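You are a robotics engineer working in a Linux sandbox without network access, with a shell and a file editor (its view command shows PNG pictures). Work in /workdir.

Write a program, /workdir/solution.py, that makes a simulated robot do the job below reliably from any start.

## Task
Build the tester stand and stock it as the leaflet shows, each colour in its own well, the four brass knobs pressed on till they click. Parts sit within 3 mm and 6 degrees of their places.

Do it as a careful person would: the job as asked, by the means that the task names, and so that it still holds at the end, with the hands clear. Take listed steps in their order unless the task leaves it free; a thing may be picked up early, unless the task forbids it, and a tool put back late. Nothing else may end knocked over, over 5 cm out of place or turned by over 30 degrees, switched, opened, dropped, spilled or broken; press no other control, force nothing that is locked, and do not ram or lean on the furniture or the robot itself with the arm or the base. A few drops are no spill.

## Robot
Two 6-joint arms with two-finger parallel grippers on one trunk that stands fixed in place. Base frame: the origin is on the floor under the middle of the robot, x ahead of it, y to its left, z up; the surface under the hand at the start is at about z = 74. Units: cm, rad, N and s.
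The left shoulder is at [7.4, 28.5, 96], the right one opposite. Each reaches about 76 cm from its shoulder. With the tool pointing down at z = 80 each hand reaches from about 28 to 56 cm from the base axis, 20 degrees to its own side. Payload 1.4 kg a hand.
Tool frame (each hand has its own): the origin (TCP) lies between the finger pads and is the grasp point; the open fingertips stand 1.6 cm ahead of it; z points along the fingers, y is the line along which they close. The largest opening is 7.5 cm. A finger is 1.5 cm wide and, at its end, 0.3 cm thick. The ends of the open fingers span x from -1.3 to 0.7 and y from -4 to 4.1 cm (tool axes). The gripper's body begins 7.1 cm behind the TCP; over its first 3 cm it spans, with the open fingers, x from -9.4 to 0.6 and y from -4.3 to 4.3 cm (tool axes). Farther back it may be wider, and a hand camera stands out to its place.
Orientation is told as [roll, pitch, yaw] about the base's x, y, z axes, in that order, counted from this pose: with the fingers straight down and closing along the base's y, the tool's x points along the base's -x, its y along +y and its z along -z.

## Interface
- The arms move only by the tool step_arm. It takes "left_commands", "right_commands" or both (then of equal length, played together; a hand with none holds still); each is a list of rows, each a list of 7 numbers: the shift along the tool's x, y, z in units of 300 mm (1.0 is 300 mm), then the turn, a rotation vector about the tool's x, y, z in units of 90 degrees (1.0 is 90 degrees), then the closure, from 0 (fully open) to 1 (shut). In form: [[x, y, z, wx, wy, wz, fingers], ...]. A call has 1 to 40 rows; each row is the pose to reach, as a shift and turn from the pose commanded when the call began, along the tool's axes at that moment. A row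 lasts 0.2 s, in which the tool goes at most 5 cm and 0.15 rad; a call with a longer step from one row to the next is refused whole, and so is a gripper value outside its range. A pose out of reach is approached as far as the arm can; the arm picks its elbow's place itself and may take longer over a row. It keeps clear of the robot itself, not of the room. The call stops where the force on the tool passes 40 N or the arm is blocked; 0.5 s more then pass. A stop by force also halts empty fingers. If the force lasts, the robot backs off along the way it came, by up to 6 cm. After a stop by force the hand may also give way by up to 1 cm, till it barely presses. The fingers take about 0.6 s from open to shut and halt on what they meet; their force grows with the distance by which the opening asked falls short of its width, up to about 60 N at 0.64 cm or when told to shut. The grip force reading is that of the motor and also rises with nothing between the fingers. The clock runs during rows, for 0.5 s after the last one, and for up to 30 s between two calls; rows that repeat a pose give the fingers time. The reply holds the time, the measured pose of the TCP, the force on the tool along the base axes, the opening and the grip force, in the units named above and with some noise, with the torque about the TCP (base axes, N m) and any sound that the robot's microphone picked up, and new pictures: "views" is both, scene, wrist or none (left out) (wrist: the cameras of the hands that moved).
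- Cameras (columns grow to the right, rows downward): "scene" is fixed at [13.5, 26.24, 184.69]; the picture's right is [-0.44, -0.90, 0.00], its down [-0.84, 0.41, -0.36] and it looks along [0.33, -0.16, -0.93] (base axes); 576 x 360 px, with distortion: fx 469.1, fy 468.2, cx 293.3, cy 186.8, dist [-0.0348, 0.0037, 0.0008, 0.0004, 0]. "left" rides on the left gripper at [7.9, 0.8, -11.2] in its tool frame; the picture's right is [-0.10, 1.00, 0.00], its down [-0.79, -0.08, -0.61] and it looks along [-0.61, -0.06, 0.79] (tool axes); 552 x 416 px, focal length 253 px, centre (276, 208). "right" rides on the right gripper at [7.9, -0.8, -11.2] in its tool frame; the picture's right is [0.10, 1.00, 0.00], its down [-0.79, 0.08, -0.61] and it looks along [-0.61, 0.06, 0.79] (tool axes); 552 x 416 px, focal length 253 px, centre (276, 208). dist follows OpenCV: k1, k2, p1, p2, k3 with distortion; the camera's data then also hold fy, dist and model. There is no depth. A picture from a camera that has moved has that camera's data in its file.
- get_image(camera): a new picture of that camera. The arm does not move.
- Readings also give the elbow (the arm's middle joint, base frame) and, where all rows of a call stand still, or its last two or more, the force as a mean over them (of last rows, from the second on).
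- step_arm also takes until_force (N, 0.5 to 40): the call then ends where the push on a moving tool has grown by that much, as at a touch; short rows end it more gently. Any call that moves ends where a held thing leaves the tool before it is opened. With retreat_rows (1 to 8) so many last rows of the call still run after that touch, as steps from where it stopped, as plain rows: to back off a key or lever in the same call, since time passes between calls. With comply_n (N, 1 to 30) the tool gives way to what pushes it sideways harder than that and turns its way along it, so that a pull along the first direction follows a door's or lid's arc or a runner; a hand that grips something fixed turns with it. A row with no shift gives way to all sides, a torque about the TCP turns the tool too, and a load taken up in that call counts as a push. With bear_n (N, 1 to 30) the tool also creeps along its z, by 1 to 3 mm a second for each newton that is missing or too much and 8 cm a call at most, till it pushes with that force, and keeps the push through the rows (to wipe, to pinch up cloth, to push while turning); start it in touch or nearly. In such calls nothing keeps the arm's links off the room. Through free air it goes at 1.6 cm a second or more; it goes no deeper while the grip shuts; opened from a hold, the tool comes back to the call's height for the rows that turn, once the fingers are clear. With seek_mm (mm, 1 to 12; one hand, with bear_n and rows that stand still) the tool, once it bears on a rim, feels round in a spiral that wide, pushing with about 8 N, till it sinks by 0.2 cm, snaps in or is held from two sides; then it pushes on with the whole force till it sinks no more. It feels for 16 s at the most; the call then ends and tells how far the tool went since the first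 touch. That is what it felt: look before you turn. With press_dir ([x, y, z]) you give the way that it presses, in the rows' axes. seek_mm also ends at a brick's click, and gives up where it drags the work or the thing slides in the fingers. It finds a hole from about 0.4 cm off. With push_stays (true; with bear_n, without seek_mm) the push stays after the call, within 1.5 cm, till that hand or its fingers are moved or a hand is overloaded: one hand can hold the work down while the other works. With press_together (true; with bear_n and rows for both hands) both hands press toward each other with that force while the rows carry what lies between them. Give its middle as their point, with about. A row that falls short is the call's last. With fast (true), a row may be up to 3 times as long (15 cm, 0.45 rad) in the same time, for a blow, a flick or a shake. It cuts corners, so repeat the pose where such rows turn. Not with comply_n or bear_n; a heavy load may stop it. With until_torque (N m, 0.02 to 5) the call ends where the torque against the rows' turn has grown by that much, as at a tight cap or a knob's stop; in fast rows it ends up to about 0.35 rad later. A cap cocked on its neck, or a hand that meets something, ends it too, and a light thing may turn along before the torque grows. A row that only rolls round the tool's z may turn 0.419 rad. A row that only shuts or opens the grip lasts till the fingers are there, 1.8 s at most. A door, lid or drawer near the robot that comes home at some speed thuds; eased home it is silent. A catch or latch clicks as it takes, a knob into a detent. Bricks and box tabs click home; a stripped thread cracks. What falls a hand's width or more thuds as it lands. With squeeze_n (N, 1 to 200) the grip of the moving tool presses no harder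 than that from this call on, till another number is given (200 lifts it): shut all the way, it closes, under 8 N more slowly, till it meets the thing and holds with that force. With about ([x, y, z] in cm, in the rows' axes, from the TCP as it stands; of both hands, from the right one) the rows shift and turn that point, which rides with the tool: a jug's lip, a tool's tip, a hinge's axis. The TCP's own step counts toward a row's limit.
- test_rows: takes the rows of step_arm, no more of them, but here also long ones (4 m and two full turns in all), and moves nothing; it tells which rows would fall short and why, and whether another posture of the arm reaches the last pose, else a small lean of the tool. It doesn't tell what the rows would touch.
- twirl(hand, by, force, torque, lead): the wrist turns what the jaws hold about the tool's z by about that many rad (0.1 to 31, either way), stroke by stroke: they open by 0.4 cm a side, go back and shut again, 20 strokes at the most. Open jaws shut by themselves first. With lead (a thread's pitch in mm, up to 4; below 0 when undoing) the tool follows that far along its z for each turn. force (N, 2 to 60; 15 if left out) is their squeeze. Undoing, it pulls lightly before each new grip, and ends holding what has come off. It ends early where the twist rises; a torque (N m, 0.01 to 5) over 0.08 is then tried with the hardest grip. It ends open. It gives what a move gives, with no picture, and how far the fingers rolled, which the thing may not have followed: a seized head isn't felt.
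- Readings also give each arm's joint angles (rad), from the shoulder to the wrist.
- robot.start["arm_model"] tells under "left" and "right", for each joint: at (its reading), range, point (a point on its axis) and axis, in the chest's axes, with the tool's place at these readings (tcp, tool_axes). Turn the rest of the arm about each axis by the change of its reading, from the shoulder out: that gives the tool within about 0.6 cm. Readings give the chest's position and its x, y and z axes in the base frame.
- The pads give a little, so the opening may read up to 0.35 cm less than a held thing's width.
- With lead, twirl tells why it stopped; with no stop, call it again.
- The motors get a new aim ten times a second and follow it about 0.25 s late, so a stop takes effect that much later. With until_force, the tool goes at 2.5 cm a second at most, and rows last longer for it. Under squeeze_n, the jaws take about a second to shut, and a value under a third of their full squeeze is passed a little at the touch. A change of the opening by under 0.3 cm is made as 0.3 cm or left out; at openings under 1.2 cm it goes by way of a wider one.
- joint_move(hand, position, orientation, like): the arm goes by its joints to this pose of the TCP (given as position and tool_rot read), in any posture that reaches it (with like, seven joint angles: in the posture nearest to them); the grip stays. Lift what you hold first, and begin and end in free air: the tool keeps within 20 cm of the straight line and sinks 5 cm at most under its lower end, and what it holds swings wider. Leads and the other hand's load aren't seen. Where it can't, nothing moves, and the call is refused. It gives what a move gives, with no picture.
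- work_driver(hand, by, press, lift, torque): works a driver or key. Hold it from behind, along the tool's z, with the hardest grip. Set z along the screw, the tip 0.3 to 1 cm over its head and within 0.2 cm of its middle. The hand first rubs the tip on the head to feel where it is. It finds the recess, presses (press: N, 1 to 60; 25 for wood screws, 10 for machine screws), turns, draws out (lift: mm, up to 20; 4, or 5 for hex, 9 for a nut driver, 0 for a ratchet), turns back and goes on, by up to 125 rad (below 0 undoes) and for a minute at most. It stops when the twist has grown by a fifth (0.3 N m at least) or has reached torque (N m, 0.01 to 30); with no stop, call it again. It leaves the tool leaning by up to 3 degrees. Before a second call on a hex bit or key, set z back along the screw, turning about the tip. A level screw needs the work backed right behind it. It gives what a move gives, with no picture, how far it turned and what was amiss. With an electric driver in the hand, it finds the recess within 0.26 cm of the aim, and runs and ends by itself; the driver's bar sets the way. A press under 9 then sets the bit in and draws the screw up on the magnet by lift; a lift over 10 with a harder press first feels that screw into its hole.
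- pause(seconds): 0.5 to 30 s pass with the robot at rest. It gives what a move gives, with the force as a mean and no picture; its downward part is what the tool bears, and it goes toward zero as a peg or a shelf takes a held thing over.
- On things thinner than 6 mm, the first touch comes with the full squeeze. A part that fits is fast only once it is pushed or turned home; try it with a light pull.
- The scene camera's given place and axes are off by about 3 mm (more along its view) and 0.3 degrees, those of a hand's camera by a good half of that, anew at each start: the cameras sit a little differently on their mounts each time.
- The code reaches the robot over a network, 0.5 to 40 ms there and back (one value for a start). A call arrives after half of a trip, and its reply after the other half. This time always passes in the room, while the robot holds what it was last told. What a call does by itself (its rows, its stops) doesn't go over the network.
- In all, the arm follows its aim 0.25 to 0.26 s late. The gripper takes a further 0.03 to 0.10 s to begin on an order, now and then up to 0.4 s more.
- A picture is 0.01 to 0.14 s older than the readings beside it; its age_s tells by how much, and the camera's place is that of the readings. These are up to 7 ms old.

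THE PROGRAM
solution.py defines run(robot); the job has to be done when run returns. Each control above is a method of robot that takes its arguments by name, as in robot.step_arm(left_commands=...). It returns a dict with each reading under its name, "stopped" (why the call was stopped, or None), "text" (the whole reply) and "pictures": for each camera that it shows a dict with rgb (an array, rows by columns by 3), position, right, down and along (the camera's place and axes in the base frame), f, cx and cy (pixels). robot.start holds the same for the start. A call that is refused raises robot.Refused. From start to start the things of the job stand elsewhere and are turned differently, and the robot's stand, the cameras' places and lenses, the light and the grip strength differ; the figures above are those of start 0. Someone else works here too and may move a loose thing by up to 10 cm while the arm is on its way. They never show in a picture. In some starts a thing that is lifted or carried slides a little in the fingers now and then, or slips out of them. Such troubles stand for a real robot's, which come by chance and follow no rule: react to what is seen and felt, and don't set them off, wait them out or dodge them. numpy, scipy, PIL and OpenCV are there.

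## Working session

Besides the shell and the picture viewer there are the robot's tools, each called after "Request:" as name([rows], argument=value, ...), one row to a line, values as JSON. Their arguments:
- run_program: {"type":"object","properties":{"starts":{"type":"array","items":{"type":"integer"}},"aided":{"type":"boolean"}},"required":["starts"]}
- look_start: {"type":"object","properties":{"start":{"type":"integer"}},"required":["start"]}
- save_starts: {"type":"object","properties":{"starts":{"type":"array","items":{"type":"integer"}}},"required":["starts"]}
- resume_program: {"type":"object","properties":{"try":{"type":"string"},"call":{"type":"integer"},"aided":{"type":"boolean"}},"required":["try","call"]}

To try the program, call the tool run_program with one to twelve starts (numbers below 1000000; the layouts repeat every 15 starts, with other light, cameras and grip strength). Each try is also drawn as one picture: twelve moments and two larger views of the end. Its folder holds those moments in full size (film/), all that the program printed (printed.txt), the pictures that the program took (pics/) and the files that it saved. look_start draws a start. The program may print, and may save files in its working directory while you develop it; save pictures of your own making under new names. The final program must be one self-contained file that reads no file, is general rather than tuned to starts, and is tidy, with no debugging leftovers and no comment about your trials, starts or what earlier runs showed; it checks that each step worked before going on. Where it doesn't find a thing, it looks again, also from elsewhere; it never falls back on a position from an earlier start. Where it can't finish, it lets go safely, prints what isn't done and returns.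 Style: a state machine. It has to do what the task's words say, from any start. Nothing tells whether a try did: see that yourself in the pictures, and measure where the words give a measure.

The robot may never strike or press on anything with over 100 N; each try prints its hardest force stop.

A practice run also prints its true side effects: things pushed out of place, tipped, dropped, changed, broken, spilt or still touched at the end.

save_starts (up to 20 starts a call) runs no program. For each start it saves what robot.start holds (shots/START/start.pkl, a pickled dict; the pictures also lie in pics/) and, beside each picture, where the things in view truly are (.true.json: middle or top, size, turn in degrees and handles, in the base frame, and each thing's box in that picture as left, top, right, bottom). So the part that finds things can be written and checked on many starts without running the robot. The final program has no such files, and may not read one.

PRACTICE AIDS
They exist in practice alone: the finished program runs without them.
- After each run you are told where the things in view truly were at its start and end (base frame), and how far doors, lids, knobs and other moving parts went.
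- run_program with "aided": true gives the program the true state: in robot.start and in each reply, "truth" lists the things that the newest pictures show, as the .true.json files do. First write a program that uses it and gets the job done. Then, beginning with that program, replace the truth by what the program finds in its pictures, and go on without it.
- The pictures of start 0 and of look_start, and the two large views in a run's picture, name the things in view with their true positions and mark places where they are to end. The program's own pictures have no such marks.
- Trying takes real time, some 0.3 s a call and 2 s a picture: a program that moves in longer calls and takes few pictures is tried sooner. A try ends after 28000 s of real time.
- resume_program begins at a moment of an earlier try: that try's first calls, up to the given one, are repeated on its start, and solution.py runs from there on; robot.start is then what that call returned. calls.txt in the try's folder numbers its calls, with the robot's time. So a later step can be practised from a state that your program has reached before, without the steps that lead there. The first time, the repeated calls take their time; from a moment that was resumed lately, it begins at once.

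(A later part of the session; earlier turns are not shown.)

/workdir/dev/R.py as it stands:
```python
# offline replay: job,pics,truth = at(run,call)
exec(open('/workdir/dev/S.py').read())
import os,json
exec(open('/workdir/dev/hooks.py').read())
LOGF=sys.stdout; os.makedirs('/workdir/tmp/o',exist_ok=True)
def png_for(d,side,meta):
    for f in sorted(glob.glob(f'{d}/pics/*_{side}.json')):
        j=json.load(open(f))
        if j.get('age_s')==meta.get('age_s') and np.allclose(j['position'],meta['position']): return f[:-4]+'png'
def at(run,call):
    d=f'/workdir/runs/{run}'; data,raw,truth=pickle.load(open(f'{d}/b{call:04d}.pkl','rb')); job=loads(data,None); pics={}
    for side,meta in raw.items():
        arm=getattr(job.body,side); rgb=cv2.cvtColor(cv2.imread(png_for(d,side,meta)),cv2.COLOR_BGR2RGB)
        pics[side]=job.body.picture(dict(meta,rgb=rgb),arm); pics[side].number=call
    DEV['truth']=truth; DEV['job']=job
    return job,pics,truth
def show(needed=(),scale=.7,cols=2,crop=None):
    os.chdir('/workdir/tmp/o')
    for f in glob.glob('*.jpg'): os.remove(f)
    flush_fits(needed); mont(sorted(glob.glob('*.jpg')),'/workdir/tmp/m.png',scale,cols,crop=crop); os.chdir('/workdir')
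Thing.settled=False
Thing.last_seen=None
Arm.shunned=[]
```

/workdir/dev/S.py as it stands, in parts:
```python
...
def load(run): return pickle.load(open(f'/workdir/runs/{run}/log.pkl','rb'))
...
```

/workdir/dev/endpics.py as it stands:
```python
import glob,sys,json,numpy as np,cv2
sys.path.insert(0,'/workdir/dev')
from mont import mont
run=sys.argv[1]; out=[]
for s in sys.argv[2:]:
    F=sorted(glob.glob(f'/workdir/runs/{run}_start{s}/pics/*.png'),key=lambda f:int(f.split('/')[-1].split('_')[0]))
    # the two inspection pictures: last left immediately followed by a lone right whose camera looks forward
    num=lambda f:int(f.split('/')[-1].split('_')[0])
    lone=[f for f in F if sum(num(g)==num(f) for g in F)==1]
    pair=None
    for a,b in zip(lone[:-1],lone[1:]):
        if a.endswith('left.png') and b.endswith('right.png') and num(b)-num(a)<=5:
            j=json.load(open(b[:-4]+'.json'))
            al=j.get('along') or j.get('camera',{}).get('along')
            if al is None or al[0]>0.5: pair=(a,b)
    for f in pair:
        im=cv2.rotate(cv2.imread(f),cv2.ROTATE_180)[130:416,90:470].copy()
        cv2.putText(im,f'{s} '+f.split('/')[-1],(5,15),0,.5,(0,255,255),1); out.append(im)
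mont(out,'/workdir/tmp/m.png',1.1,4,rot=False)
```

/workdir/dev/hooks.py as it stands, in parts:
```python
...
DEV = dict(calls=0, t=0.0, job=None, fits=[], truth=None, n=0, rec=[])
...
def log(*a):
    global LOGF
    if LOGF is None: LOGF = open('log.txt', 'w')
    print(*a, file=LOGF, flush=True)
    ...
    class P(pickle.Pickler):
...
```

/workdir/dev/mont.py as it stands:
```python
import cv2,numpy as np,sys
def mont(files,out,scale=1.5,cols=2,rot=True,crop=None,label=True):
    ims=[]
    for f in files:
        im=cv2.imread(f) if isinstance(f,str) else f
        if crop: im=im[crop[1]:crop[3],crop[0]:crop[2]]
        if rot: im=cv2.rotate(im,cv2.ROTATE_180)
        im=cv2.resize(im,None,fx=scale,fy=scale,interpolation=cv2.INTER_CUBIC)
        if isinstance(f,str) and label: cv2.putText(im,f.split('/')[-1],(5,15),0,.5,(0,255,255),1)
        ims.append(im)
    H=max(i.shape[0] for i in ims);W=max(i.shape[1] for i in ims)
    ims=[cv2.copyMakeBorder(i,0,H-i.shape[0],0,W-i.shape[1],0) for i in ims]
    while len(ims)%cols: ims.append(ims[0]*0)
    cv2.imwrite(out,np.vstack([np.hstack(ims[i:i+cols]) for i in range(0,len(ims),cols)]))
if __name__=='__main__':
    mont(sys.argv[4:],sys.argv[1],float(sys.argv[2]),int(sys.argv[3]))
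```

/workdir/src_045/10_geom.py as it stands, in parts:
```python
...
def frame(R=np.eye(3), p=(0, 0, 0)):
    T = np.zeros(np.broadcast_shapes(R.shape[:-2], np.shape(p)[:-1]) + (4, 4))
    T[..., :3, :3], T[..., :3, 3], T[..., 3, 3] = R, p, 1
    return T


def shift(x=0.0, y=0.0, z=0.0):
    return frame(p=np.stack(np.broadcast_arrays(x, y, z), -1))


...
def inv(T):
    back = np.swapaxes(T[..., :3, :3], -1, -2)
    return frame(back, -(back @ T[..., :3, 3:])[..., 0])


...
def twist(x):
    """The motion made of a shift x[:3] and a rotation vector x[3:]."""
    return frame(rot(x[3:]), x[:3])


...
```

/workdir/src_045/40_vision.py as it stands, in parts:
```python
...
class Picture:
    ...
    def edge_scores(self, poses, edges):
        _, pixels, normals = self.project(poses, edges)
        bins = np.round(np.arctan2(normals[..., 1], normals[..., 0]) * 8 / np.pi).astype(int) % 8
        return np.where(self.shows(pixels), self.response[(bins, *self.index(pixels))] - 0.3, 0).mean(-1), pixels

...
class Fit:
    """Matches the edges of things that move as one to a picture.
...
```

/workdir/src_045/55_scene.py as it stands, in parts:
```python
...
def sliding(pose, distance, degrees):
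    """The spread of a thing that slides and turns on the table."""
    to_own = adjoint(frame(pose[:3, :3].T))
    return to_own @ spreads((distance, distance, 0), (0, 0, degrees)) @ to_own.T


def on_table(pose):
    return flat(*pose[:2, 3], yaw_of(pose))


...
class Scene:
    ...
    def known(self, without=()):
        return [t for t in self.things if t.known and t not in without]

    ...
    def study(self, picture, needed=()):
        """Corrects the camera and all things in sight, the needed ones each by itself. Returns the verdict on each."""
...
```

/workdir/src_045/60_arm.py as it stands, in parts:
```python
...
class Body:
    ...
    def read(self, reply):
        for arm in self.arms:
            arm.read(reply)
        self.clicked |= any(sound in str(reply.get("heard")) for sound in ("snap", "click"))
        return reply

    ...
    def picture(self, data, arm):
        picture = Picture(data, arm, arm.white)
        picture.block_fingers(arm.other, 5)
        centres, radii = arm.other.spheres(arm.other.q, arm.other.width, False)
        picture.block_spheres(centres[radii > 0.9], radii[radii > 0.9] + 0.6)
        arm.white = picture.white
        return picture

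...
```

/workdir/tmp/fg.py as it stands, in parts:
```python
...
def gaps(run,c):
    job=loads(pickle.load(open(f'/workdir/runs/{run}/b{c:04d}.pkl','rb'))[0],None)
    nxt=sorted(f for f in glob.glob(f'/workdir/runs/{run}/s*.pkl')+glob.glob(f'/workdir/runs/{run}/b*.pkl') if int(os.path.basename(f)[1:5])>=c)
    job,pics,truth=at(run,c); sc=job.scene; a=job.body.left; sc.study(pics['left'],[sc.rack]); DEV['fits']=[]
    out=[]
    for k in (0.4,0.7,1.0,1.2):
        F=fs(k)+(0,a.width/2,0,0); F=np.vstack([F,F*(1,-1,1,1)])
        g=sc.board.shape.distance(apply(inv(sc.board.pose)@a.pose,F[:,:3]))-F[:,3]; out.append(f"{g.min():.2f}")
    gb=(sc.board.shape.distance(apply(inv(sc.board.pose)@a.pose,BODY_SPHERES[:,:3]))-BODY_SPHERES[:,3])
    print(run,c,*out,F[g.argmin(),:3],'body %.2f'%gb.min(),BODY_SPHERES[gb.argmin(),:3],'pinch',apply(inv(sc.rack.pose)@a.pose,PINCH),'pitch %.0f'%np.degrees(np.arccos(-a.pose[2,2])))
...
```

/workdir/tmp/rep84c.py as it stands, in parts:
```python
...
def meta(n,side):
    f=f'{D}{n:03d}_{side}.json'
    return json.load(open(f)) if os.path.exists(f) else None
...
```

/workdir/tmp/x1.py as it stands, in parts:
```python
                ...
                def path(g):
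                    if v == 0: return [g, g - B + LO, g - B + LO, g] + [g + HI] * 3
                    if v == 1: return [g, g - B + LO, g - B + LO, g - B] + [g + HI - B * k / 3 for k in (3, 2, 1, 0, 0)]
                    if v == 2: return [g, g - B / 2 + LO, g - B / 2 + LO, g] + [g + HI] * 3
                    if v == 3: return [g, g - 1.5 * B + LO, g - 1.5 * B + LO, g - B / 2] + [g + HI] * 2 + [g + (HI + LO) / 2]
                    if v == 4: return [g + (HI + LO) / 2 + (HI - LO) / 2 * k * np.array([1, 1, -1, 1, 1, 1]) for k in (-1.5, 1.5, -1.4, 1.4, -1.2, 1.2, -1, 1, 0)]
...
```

View /workdir/tmp/m.png

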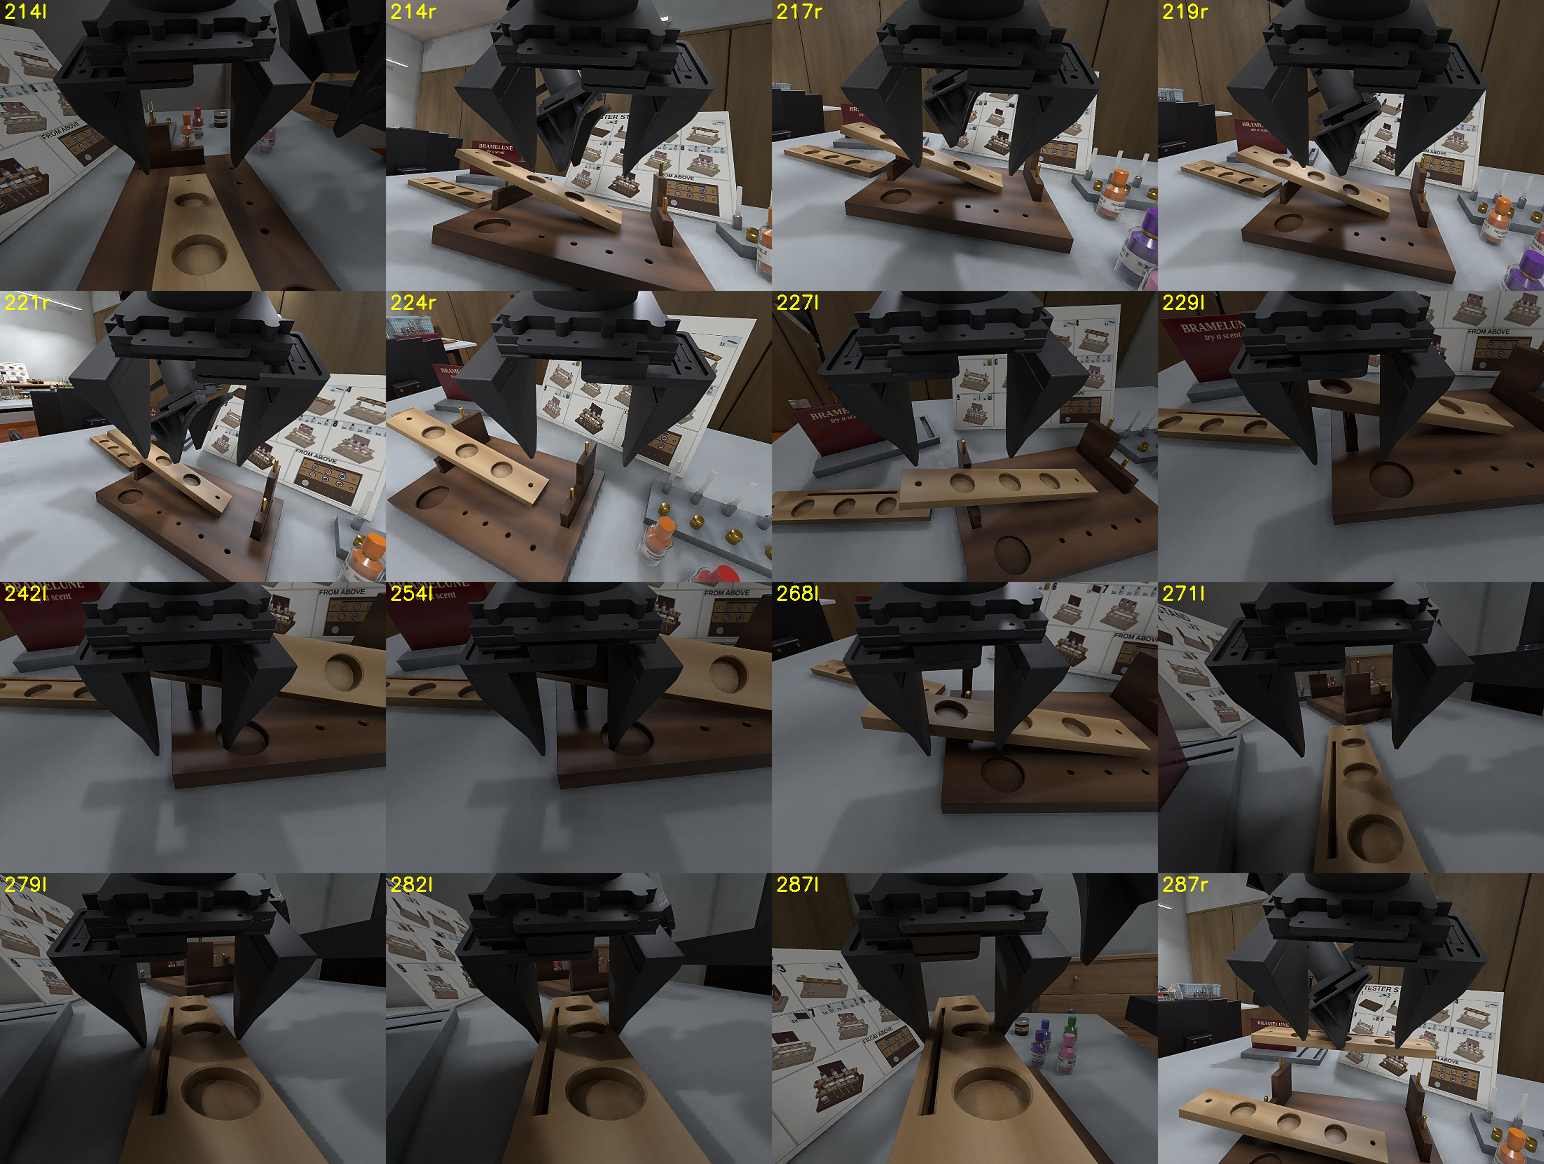

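```bash
cd /workdir; grep -H TROUBLE runs/0[2-4]*/log.txt | sed 's/runs.//; s/.log.txt.*TROUBLE//' | grep "slipped\|moved\|to be seen\|seated" | sort | uniq -c; for r in 029 030 031 032 033 035 036 037 038 039 041; do echo $r $(ls -d runs/${r}_* 2>/dev/null | wc -l) $(ls runs/${r}_*/b0*.pkl 2>/dev/null | wc -l); done; nproc; df -h /workdir | tail -1
```

```text
      1 022_start2 the knob isn't to be seen
      2 024_start2 the side panel isn't to be seen
      3 025_start2 the knob isn't to be seen
      1 028_start8 the place for the side panel has been moved
      1 029_start6 the blotter holder isn't to be seen
      1 030_start15 the jar isn't to be seen
      1 030_start18 the slotted shelf isn't to be seen
      1 030_start20 the name board isn't seated
      9 031_start16 the purple tester isn't to be seen
      1 031_start21 the rack isn't to be seen
      1 031_start30 the slotted shelf has been moved
      1 032_start47 the jar isn't to be seen
      5 033_start41 the red tester isn't to be seen
      3 033_start47 the purple tester isn't to be seen
      1 034_start57 the blotter holder isn't seated
      1 034_start58 the name board isn't seated
      1 034_start60 the name board isn't to be seen
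      1 034_start61 the place for the side panel has been moved
     16 035_start66 the blotter holder isn't to be seen
      1 035_start74 the knob has been moved
029 6 1056
030 12 2057
031 12 2232
032 3 331
033 5 432
035 12 2203
036 1 2
037 1 2
038 1 3
039 1 3
041 12 2119
2
/dev/vda        252G   19G   63G  24% /
```

```bash
cd /workdir; python3 dev/endpics.py 045 99 100 101 102 103 104
```

```text
(no output)
```

View /workdir/tmp/m.png

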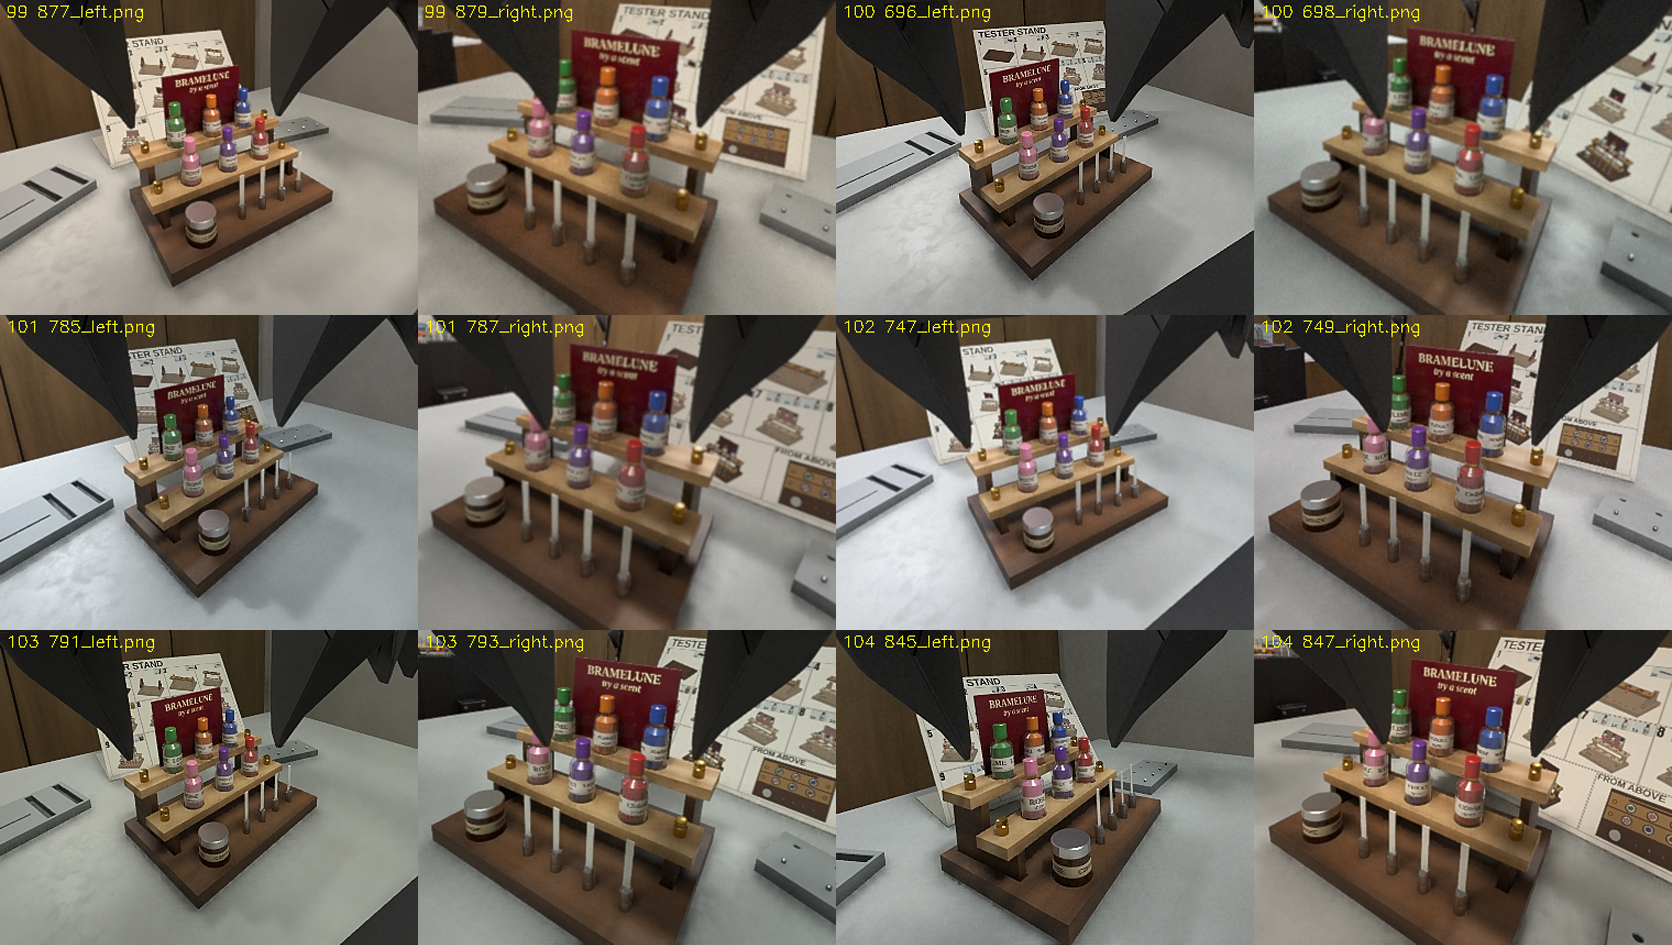

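```bash
cd /workdir; python3 dev/endpics.py 045 105 106 107 108 110
```

```text
(no output)
```

View /workdir/tmp/m.png

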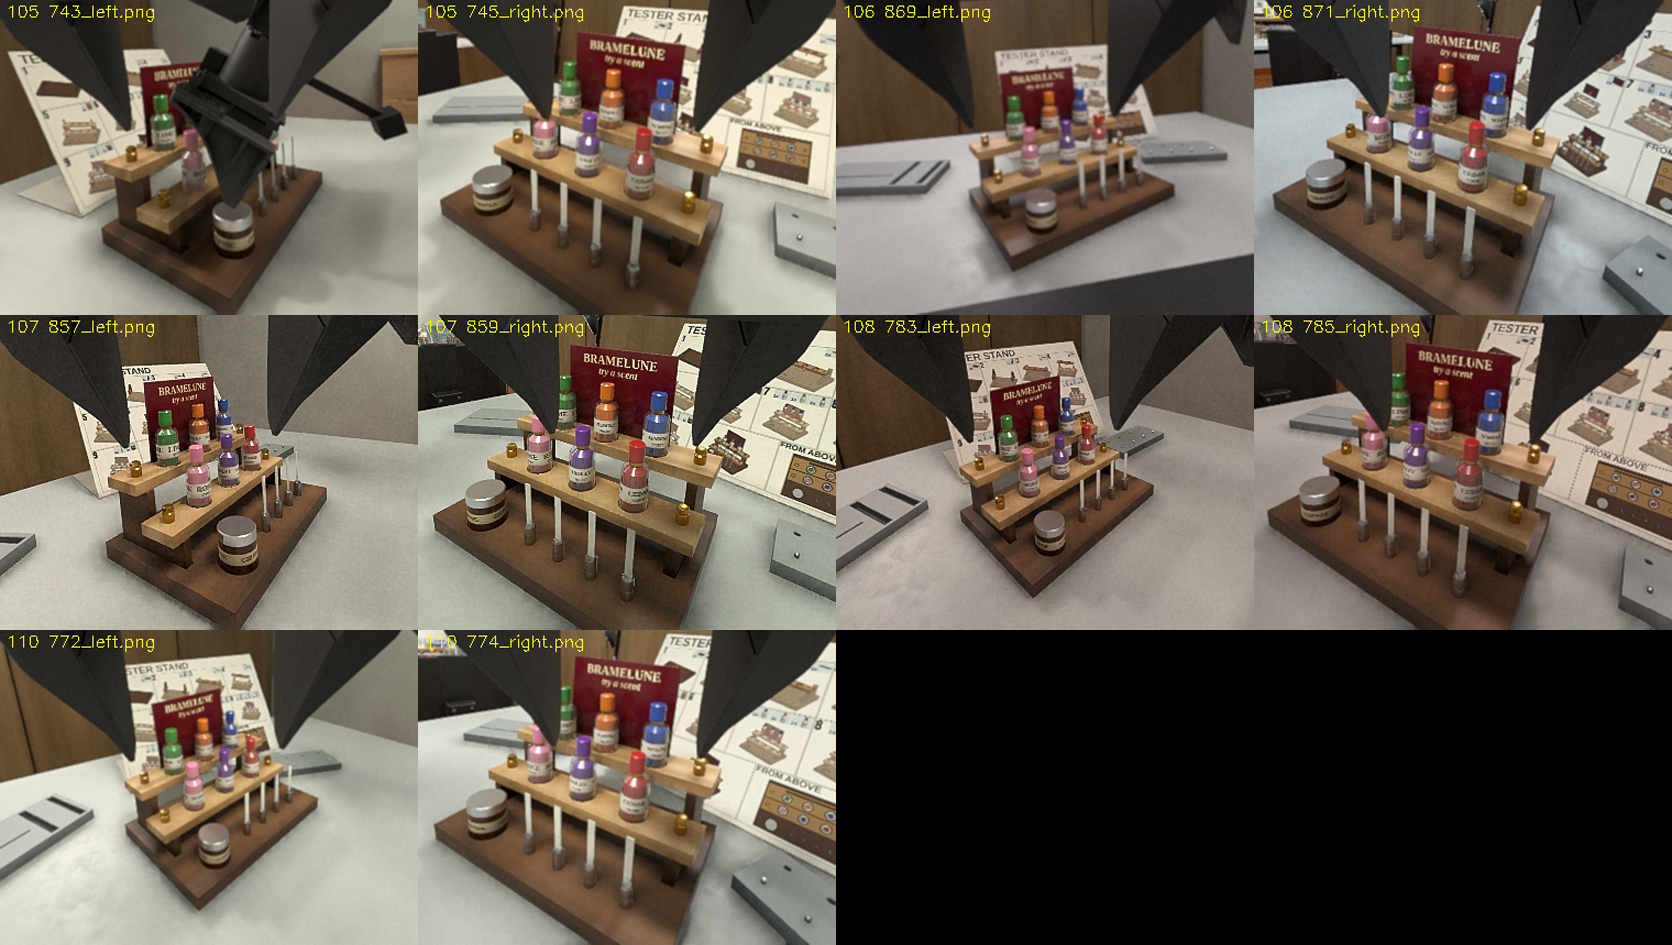

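```bash
cd /workdir; cat src/10_geom.py | sed -n 1,110p; cat > tmp/al1.py <<'EOF'
exec(open('/workdir/dev/R.py').read())
SAVE_PICS=False
import functools
@functools.lru_cache(None)
def index(d,side): return [(json.load(open(f)),f) for f in sorted(glob.glob(f'{d}/pics/*_{side}.json'))]
def png_for(d,side,meta):
    for j,f in index(d,side):
        if j.get('age_s')==meta.get('age_s') and np.allclose(j['position'],meta['position']): return f[:-4]+'png'
def states(run):
    out={};st=None
    for l in open(f'/workdir/runs/{run}/log.txt'):
        w=l.split()
        if l.startswith('== c'): st=w[3]
        elif l.startswith('   pic c'): out[int(w[1][1:])]=st
    return out
EOF
cat > tmp/al2.py <<'EOF'
exec(open('/workdir/tmp/al1.py').read())
def scan(S,picture,thing):
    group,place=S.group(thing),thing.place
    here=Fit(picture,group,S.known(),sliding(place,.3,1)).run()
    if here.count<30: return None
    ys=np.r_[0,-11:-1.9:.25,2:11.1:.25]
    places=place@twist(here.x)@frame(p=np.outer(ys,(0,1,0)))
    sc=picture.edge_scores(inv(picture.camera.pose)@places,here.edges)[0]*len(here.edges)
    k=1+sc[1:].argmax(); thing.place=on_table(places[k])
    there=Fit(picture,group,S.known(),sliding(thing.place,.3,1)).run(); thing.place=place
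    return ys[k],sc[0],sc[k],here.share,here.count,there.share,there.count
R=[]
for run in sys.argv[2:]:
    st=states(run)
    for c,s in st.items():
        if s not in('PICK','SHOVE','SEARCH','CARRY') or not os.path.exists(f'/workdir/runs/{run}/b{c:04d}.pkl'): continue
        job,pics,_=at(run,c); S=job.scene
        T={'PICK':[job.grasp and job.grasp.thing],'SHOVE':[job.grasp and job.grasp.thing]}.get(s) or [job.step.thing,S.base]
        T=[t.root for t in T if t and t.known]; T=[t for t in dict.fromkeys(T) if t.carrier is None and t.shape.high[1]>8]
        for side,p in pics.items():
            if not T: continue
            S.study(p,T)
            for t in T:
                r=scan(S,p,t)
                if r is None: continue
                R.append((run,c,side,s,t.name,0,*r)); place=t.place
                if s=='CARRY': continue
                pitch={'tray':4.5,'rack':5.5,'base':4}.get(t.name,7)
                for dy in(pitch,-pitch):
                    t.place=place@shift(y=dy); r=scan(S,p,t); t.place=place
                    if r: R.append((run,c,side,s,t.name,dy,*r))
        DEV['fits']=[]
pickle.dump(R,open(sys.argv[1],'wb'))
EOF
export OMP_NUM_THREADS=1 OPENBLAS_NUM_THREADS=1; time (python3 tmp/al2.py tmp/al_a.pkl 041_start87 041_start88 041_start89 041_start90 041_start91 041_start92 & python3 tmp/al2.py tmp/al_b.pkl 041_start93 041_start94 041_start95 041_start96 041_start97 041_start98; wait)
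```

```text
"""Builds the tester stand and stocks it as the leaflet shows.

The hand cameras match edge models of the parts to their pictures, and one Kalman filter keeps the poses of parts, cameras and arms.
A state machine (Job, at the end) picks each part, lines it up with its seat by sight, eases it in and checks that it sits.
"""

from contextlib import suppress
from enum import Enum, auto
from functools import cached_property
from itertools import product

import cv2
import numpy as np
from scipy.linalg import block_diag
from scipy.optimize import linear_sum_assignment
from scipy.spatial.transform import Rotation

TABLE = 74.0
UP = np.array([0.0, 0.0, 1.0])
rad = np.radians
norm = np.linalg.norm


# ---------------------------------------------------------------- rigid motions
# Poses are 4 x 4 matrices in cm; most of these functions also take stacks of them.

def rot_about(axis, angle):
    i, j = (axis + 1) % 3, (axis + 2) % 3
    R = np.zeros(np.shape(angle) + (3, 3))
    R[..., axis, axis] = 1
    R[..., i, i] = R[..., j, j] = np.cos(angle)
    R[..., j, i] = np.sin(angle)
    R[..., i, j] = -R[..., j, i]
    return R


def rot_x(angle):
    return rot_about(0, angle)


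def rot_y(angle):
    return rot_about(1, angle)


def rot_z(angle):
    return rot_about(2, angle)


def rot(vector):
    return cv2.Rodrigues(np.asarray(vector, float))[0]


def rotvec(R):
    return Rotation.from_matrix(R).as_rotvec()


def frame(R=np.eye(3), p=(0, 0, 0)):
    T = np.zeros(np.broadcast_shapes(R.shape[:-2], np.shape(p)[:-1]) + (4, 4))
    T[..., :3, :3], T[..., :3, 3], T[..., 3, 3] = R, p, 1
    return T


def shift(x=0.0, y=0.0, z=0.0):
    return frame(p=np.stack(np.broadcast_arrays(x, y, z), -1))


def flat(x, y, yaw=0.0, z=TABLE):
    return shift(x, y, z) @ frame(rot_z(yaw))


def inv(T):
    back = np.swapaxes(T[..., :3, :3], -1, -2)
    return frame(back, -(back @ T[..., :3, 3:])[..., 0])


def apply(T, points):
    points = np.asarray(points, float)
    moved = points @ np.swapaxes(T[..., :3, :3], -1, -2)
    return moved + (T[..., :3, 3] if points.ndim == 1 else T[..., None, :3, 3])


def twist(x):
    """The motion made of a shift x[:3] and a rotation vector x[3:]."""
    return frame(rot(x[3:]), x[:3])


def untwist(T):
    return np.r_[T[:3, 3], rotvec(T[:3, :3])]


def adjoint(T):
    """Carries a small twist from T's own axes into its parent's."""
    A = np.zeros((6, 6))
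    A[:3, :3] = A[3:, 3:] = T[:3, :3]
    A[:3, 3:] = np.cross(T[:3, 3], T[:3, :3].T).T
    return A


def spreads(shifts, turns):
    """A twist's covariance from standard deviations in cm and degrees."""
    return np.diag(np.r_[np.broadcast_to(shifts, 3), rad(np.broadcast_to(turns, 3))] ** 2 + 1e-10)


def yaw_of(T):
    return np.arctan2(T[..., 1, 0], T[..., 0, 0])


def tilt_of(T):
    return np.arccos(np.clip(T[..., 2, 2], -1, 1))

real	4m56.061s
user	9m39.334s
sys	0m2.572s
```

```bash
cd /workdir; cat > tmp/al3.py <<'EOF'
import pickle,numpy as np
R=pickle.load(open('tmp/al_a.pkl','rb'))+pickle.load(open('tmp/al_b.pkl','rb'))
np.set_printoptions(precision=2,suppress=True,linewidth=170)
for name in('plain shelf','slotted shelf','tray','rack','base'):
    A=np.array([r[5:] for r in R if r[4]==name]); dy,y,s0,s1,h,hn,t,tn=A.T
    ok=dy==0; P=lambda v:np.percentile(v,[0,5,50,95,100])
    print(name,ok.sum(),(~ok).sum())
    print('  right: share',P(h[ok]),'rival-share',P((t-h)[ok]),'score diff',P((s1-s0)[ok]),'matched diff',P((t*tn-h*hn)[ok]))
    b=~ok&(h>.5)
    if b.any(): print('  alias',b.sum(),': share',P(h[b]),'rival-share',P((t-h)[b]),'score diff',P((s1-s0)[b]),'matched',P((t*tn-h*hn)[b]),'found',(abs(y+dy)[b]<.4).mean())
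EOF
python3 tmp/al3.py
```

```text
plain shelf 27 54
  right: share [0.81 0.84 0.93 0.97 0.98] rival-share [-0.37 -0.35 -0.27 -0.08 -0.06] score diff [-33.82 -32.78 -21.72  -7.32  -4.11] matched diff [-49.  -32.5 -22.   -3.6  -3. ]
  alias 54 : share [0.56 0.6  0.81 0.87 0.91] rival-share [-0.03  0.03  0.13  0.34  0.36] score diff [ 3.91 12.   31.34 40.02 41.8 ] matched [ 2.    4.65 27.5  62.35 65.  ] found 1.0
slotted shelf 30 60
  right: share [0.68 0.75 0.87 0.96 0.96] rival-share [-0.39 -0.36 -0.19 -0.05  0.02] score diff [-50.99 -49.11 -35.32 -17.89 -16.6 ] matched diff [-55.   -53.65 -36.   -15.8    4.  ]
  alias 60 : share [0.55 0.56 0.74 0.86 0.89] rival-share [-0.02  0.02  0.12  0.32  0.4 ] score diff [12.01 16.82 44.49 61.29 62.94] matched [18.  23.9 47.5 87.  91. ] found 1.0
tray 192 384
  right: share [0.73 0.76 0.84 0.9  0.94] rival-share [-0.6  -0.44 -0.25 -0.1  -0.01] score diff [-164.37 -134.6   -77.49  -27.85   16.78] matched diff [-175.   -163.45 -102.    -10.55   29.  ]
  alias 284 : share [0.5  0.51 0.59 0.79 0.86] rival-share [-0.28  0.04  0.24  0.33  0.43] score diff [-63.02 -13.63  78.34 141.38 160.21] matched [-28.    14.   117.   169.85 189.  ] found 0.9823943661971831
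rack 124 248
  right: share [0.54 0.7  0.83 0.93 0.96] rival-share [-0.56 -0.46 -0.34 -0.07  0.  ] score diff [-232.89 -192.15  -77.99   -8.16   10.67] matched diff [-242.   -170.85  -76.     -5.15    1.  ]
  alias 74 : share [0.5  0.51 0.55 0.64 0.65] rival-share [-0.06  0.13  0.3   0.4   0.42] score diff [ -4.96  12.04  61.64 112.48 164.27] matched [-18.    9.2  77.  143.7 150. ] found 0.7702702702702703
base 549 81
  right: share [0.55 0.72 0.84 0.97 1.  ] rival-share [-0.67 -0.47 -0.32 -0.    0.01] score diff [-441.42 -363.13 -165.06  -10.2    52.43] matched diff [-572. -466. -117.    2.   39.]
  alias 30 : share [0.5  0.51 0.53 0.61 0.63] rival-share [0.15 0.23 0.3  0.37 0.42] score diff [ 58.26  59.7  131.56 252.43 303.72] matched [ 51.    61.95 117.   266.85 419.  ] found 0.7666666666666667
```

```bash
cd /workdir; cat > tmp/al4.py <<'EOF'
import pickle,numpy as np
R=pickle.load(open('tmp/al_a.pkl','rb'))+pickle.load(open('tmp/al_b.pkl','rb'))
first={}
for r in R:
    if r[3] in('PICK','SHOVE'): first.setdefault((r[0],r[4]),[]).append(r[1])
def isface(r):
    cs=sorted(set(first[r[0],r[4]])); i=cs.index(r[1]); return i==0 or cs[i]-cs[i-1]>14
for m0,m1 in((.04,0),(.03,2),(.04,3),(.02,4)):
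  print(m0,m1)
  for name in('plain shelf','slotted shelf','tray','rack','base'):
    Q=[r for r in R if r[4]==name]; A=np.array([r[5:] for r in Q]); dy,y,s0,s1,h,hn,t,tn=A.T
    crisp={'tray':.68,'rack':.7}.get(name,.75)
    win=(t>np.maximum(h+m0+m1/hn,crisp-.07))&(t*tn>h*hn); F=np.array([r[3] in('PICK','SHOVE') and isface(r) for r in Q]); al=(dy!=0)&(h>crisp-.25)
    print('  ',name,'FP',(win&(dy==0)).sum(),'/',(dy==0).sum(),' face TP',(win&al&F).sum(),'/',(al&F).sum(),' close TP',(win&al&~F).sum(),'/',(al&~F).sum(), 'wrong',(win&(dy!=0)&(abs(y+dy)>.5)).sum())
EOF
python3 tmp/al4.py; grep -n "self.view(\|look_for(" src/90_job.py; for f in runs/03*/log.txt runs/041*/log.txt; do awk -v f=$f '/^== /{s=$4} s=="SEARCH" && /pic c/{print f, $0}' $f; done | grep '!' | sed 's/runs.//; s/.log.txt//; s/\[[^]]*\]//g' | grep -v "purple\|red tes\|blotter" | cut -c1-170 | head -30
```

```text
0.04 0
   plain shelf FP 0 / 27  face TP 23 / 24  close TP 27 / 30 wrong 0
   slotted shelf FP 0 / 30  face TP 25 / 28  close TP 28 / 32 wrong 0
   tray FP 0 / 192  face TP 155 / 162  close TP 160 / 173 wrong 3
   rack FP 0 / 124  face TP 27 / 28  close TP 77 / 82 wrong 9
   base FP 0 / 549  face TP 9 / 9  close TP 21 / 21 wrong 30
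0.03 2
   plain shelf FP 0 / 27  face TP 23 / 24  close TP 27 / 30 wrong 0
   slotted shelf FP 0 / 30  face TP 25 / 28  close TP 28 / 32 wrong 0
   tray FP 0 / 192  face TP 155 / 162  close TP 160 / 173 wrong 3
   rack FP 0 / 124  face TP 27 / 28  close TP 77 / 82 wrong 9
   base FP 0 / 549  face TP 9 / 9  close TP 21 / 21 wrong 30
0.04 3
   plain shelf FP 0 / 27  face TP 22 / 24  close TP 23 / 30 wrong 0
   slotted shelf FP 0 / 30  face TP 25 / 28  close TP 25 / 32 wrong 0
   tray FP 0 / 192  face TP 153 / 162  close TP 158 / 173 wrong 3
   rack FP 0 / 124  face TP 27 / 28  close TP 77 / 82 wrong 9
   base FP 0 / 549  face TP 9 / 9  close TP 21 / 21 wrong 30
0.02 4
   plain shelf FP 0 / 27  face TP 23 / 24  close TP 26 / 30 wrong 0
   slotted shelf FP 0 / 30  face TP 25 / 28  close TP 28 / 32 wrong 0
   tray FP 0 / 192  face TP 155 / 162  close TP 161 / 173 wrong 3
   rack FP 0 / 124  face TP 27 / 28  close TP 77 / 82 wrong 9
   base FP 0 / 549  face TP 9 / 9  close TP 21 / 21 wrong 30
83:    def look_for(self, thing):
90:                picture = self.view(arm, middle, rad(bearing), slope, 28, *([] if lost else [thing]))
240:                self.view(arm, apply(thing.pose, [(-3, 6 * MIRROR[arm.side], 3)]), rad(bearing) * MIRROR[arm.side], slope, 26)
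248:            picture = self.view(self.body.right if dots[0, 1] < 0 else self.body.left, dots, yaw_of(scene.easel.pose), slope, distance)
432:            if (thing.known or thing.carrier is None) and not self.look_for(thing):
462:            picture = self.view(arm, apply(scene.base.pose, [(0, 5 * side, 10)]), yaw_of(scene.base.pose) - side * rad(25), 30, 32)
466:            if step not in seen and not self.look_for(step.thing):
030_start15    pic c668 r: !jar 0.02/106/0.4 ; !jar 0.02/106/0.3 ; ?jar 0.65/104/0.4 ; !?jar 0.00/7/0.0 
030_start18    pic c165 l: !slotted 0.20/340/2.1 ; !slotted 0.44/316/5.0 ; !?slotted 1.00/309/1.4 ; !?slotted 0.99/309/1.8 ; !?slotted 0.00/2/0.0 
030_start18    pic c167 l: !slotted 0.38/328/5.2 ; !slotted 0.69/312/5.5 
030_start18    pic c169 l: !slotted 0.23/318/2.8 ; !slotted 0.66/360/5.2 
030_start26    pic c372 r: !base 0.88/821/4.9 ; base 0.89/821/3.6 
031_start21    pic c321 l: !rack 0.54/347/5.4 ; rack 0.77/351/2.8 
031_start21    pic c326 l: !easel 0.62/56/1.1; name bo 0.74/92/4.1 
031_start21    pic c347 l: !rack 0.19/326/0.5 ; rack 0.84/299/4.0 
031_start21    pic c351 l: !name bo 0.53/90/1.7 ; name bo 0.69/88/0.7 
031_start21    pic c384 l: !rack 0.81/306/5.1 ; rack 0.84/307/2.1 
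032_start47    pic c49 r: !rack 0.54/157/1.1; orange  0.59/75/0.3 
032_start47    pic c214 r: !jar 0.05/106/1.8 ; !jar 0.12/104/2.4 ; !?jar 0.84/104/0.5 ; !?jar 0.42/79/0.5 ; !?jar 0.37/84/1.9 ; !?jar 0.35/91/2.6 
032_start47    pic c216 r: !jar 0.11/107/1.9 ; !jar 0.22/106/3.5 ; ?jar 0.88/106/1.3 ; !?jar 0.53/86/0.3 ; !?jar 0.60/48/3.2 
033_start43    pic c313 r: !green t 0.16/124/0.1 ; !green t 0.39/125/2.5 ; !green t 0.20/125/2.0 
033_start43    pic c315 r: !slotted 0.67/55/1.1; !green t 0.27/124/0.3 ; !green t 0.24/124/0.2 ; !green t 0.29/125/1.8 
033_start43    pic c317 r: !green t 0.20/124/0.2 ; !green t 0.28/125/2.0 ; !green t 0.26/124/0.5 
034_start58    pic c364 r: name bo 0.68/111/1.8 ; !name bo 0.76/112/1.5 
041_start92    pic c313 l: name bo 0.62/85/1.4 ; !name bo 0.59/85/0.7 
```

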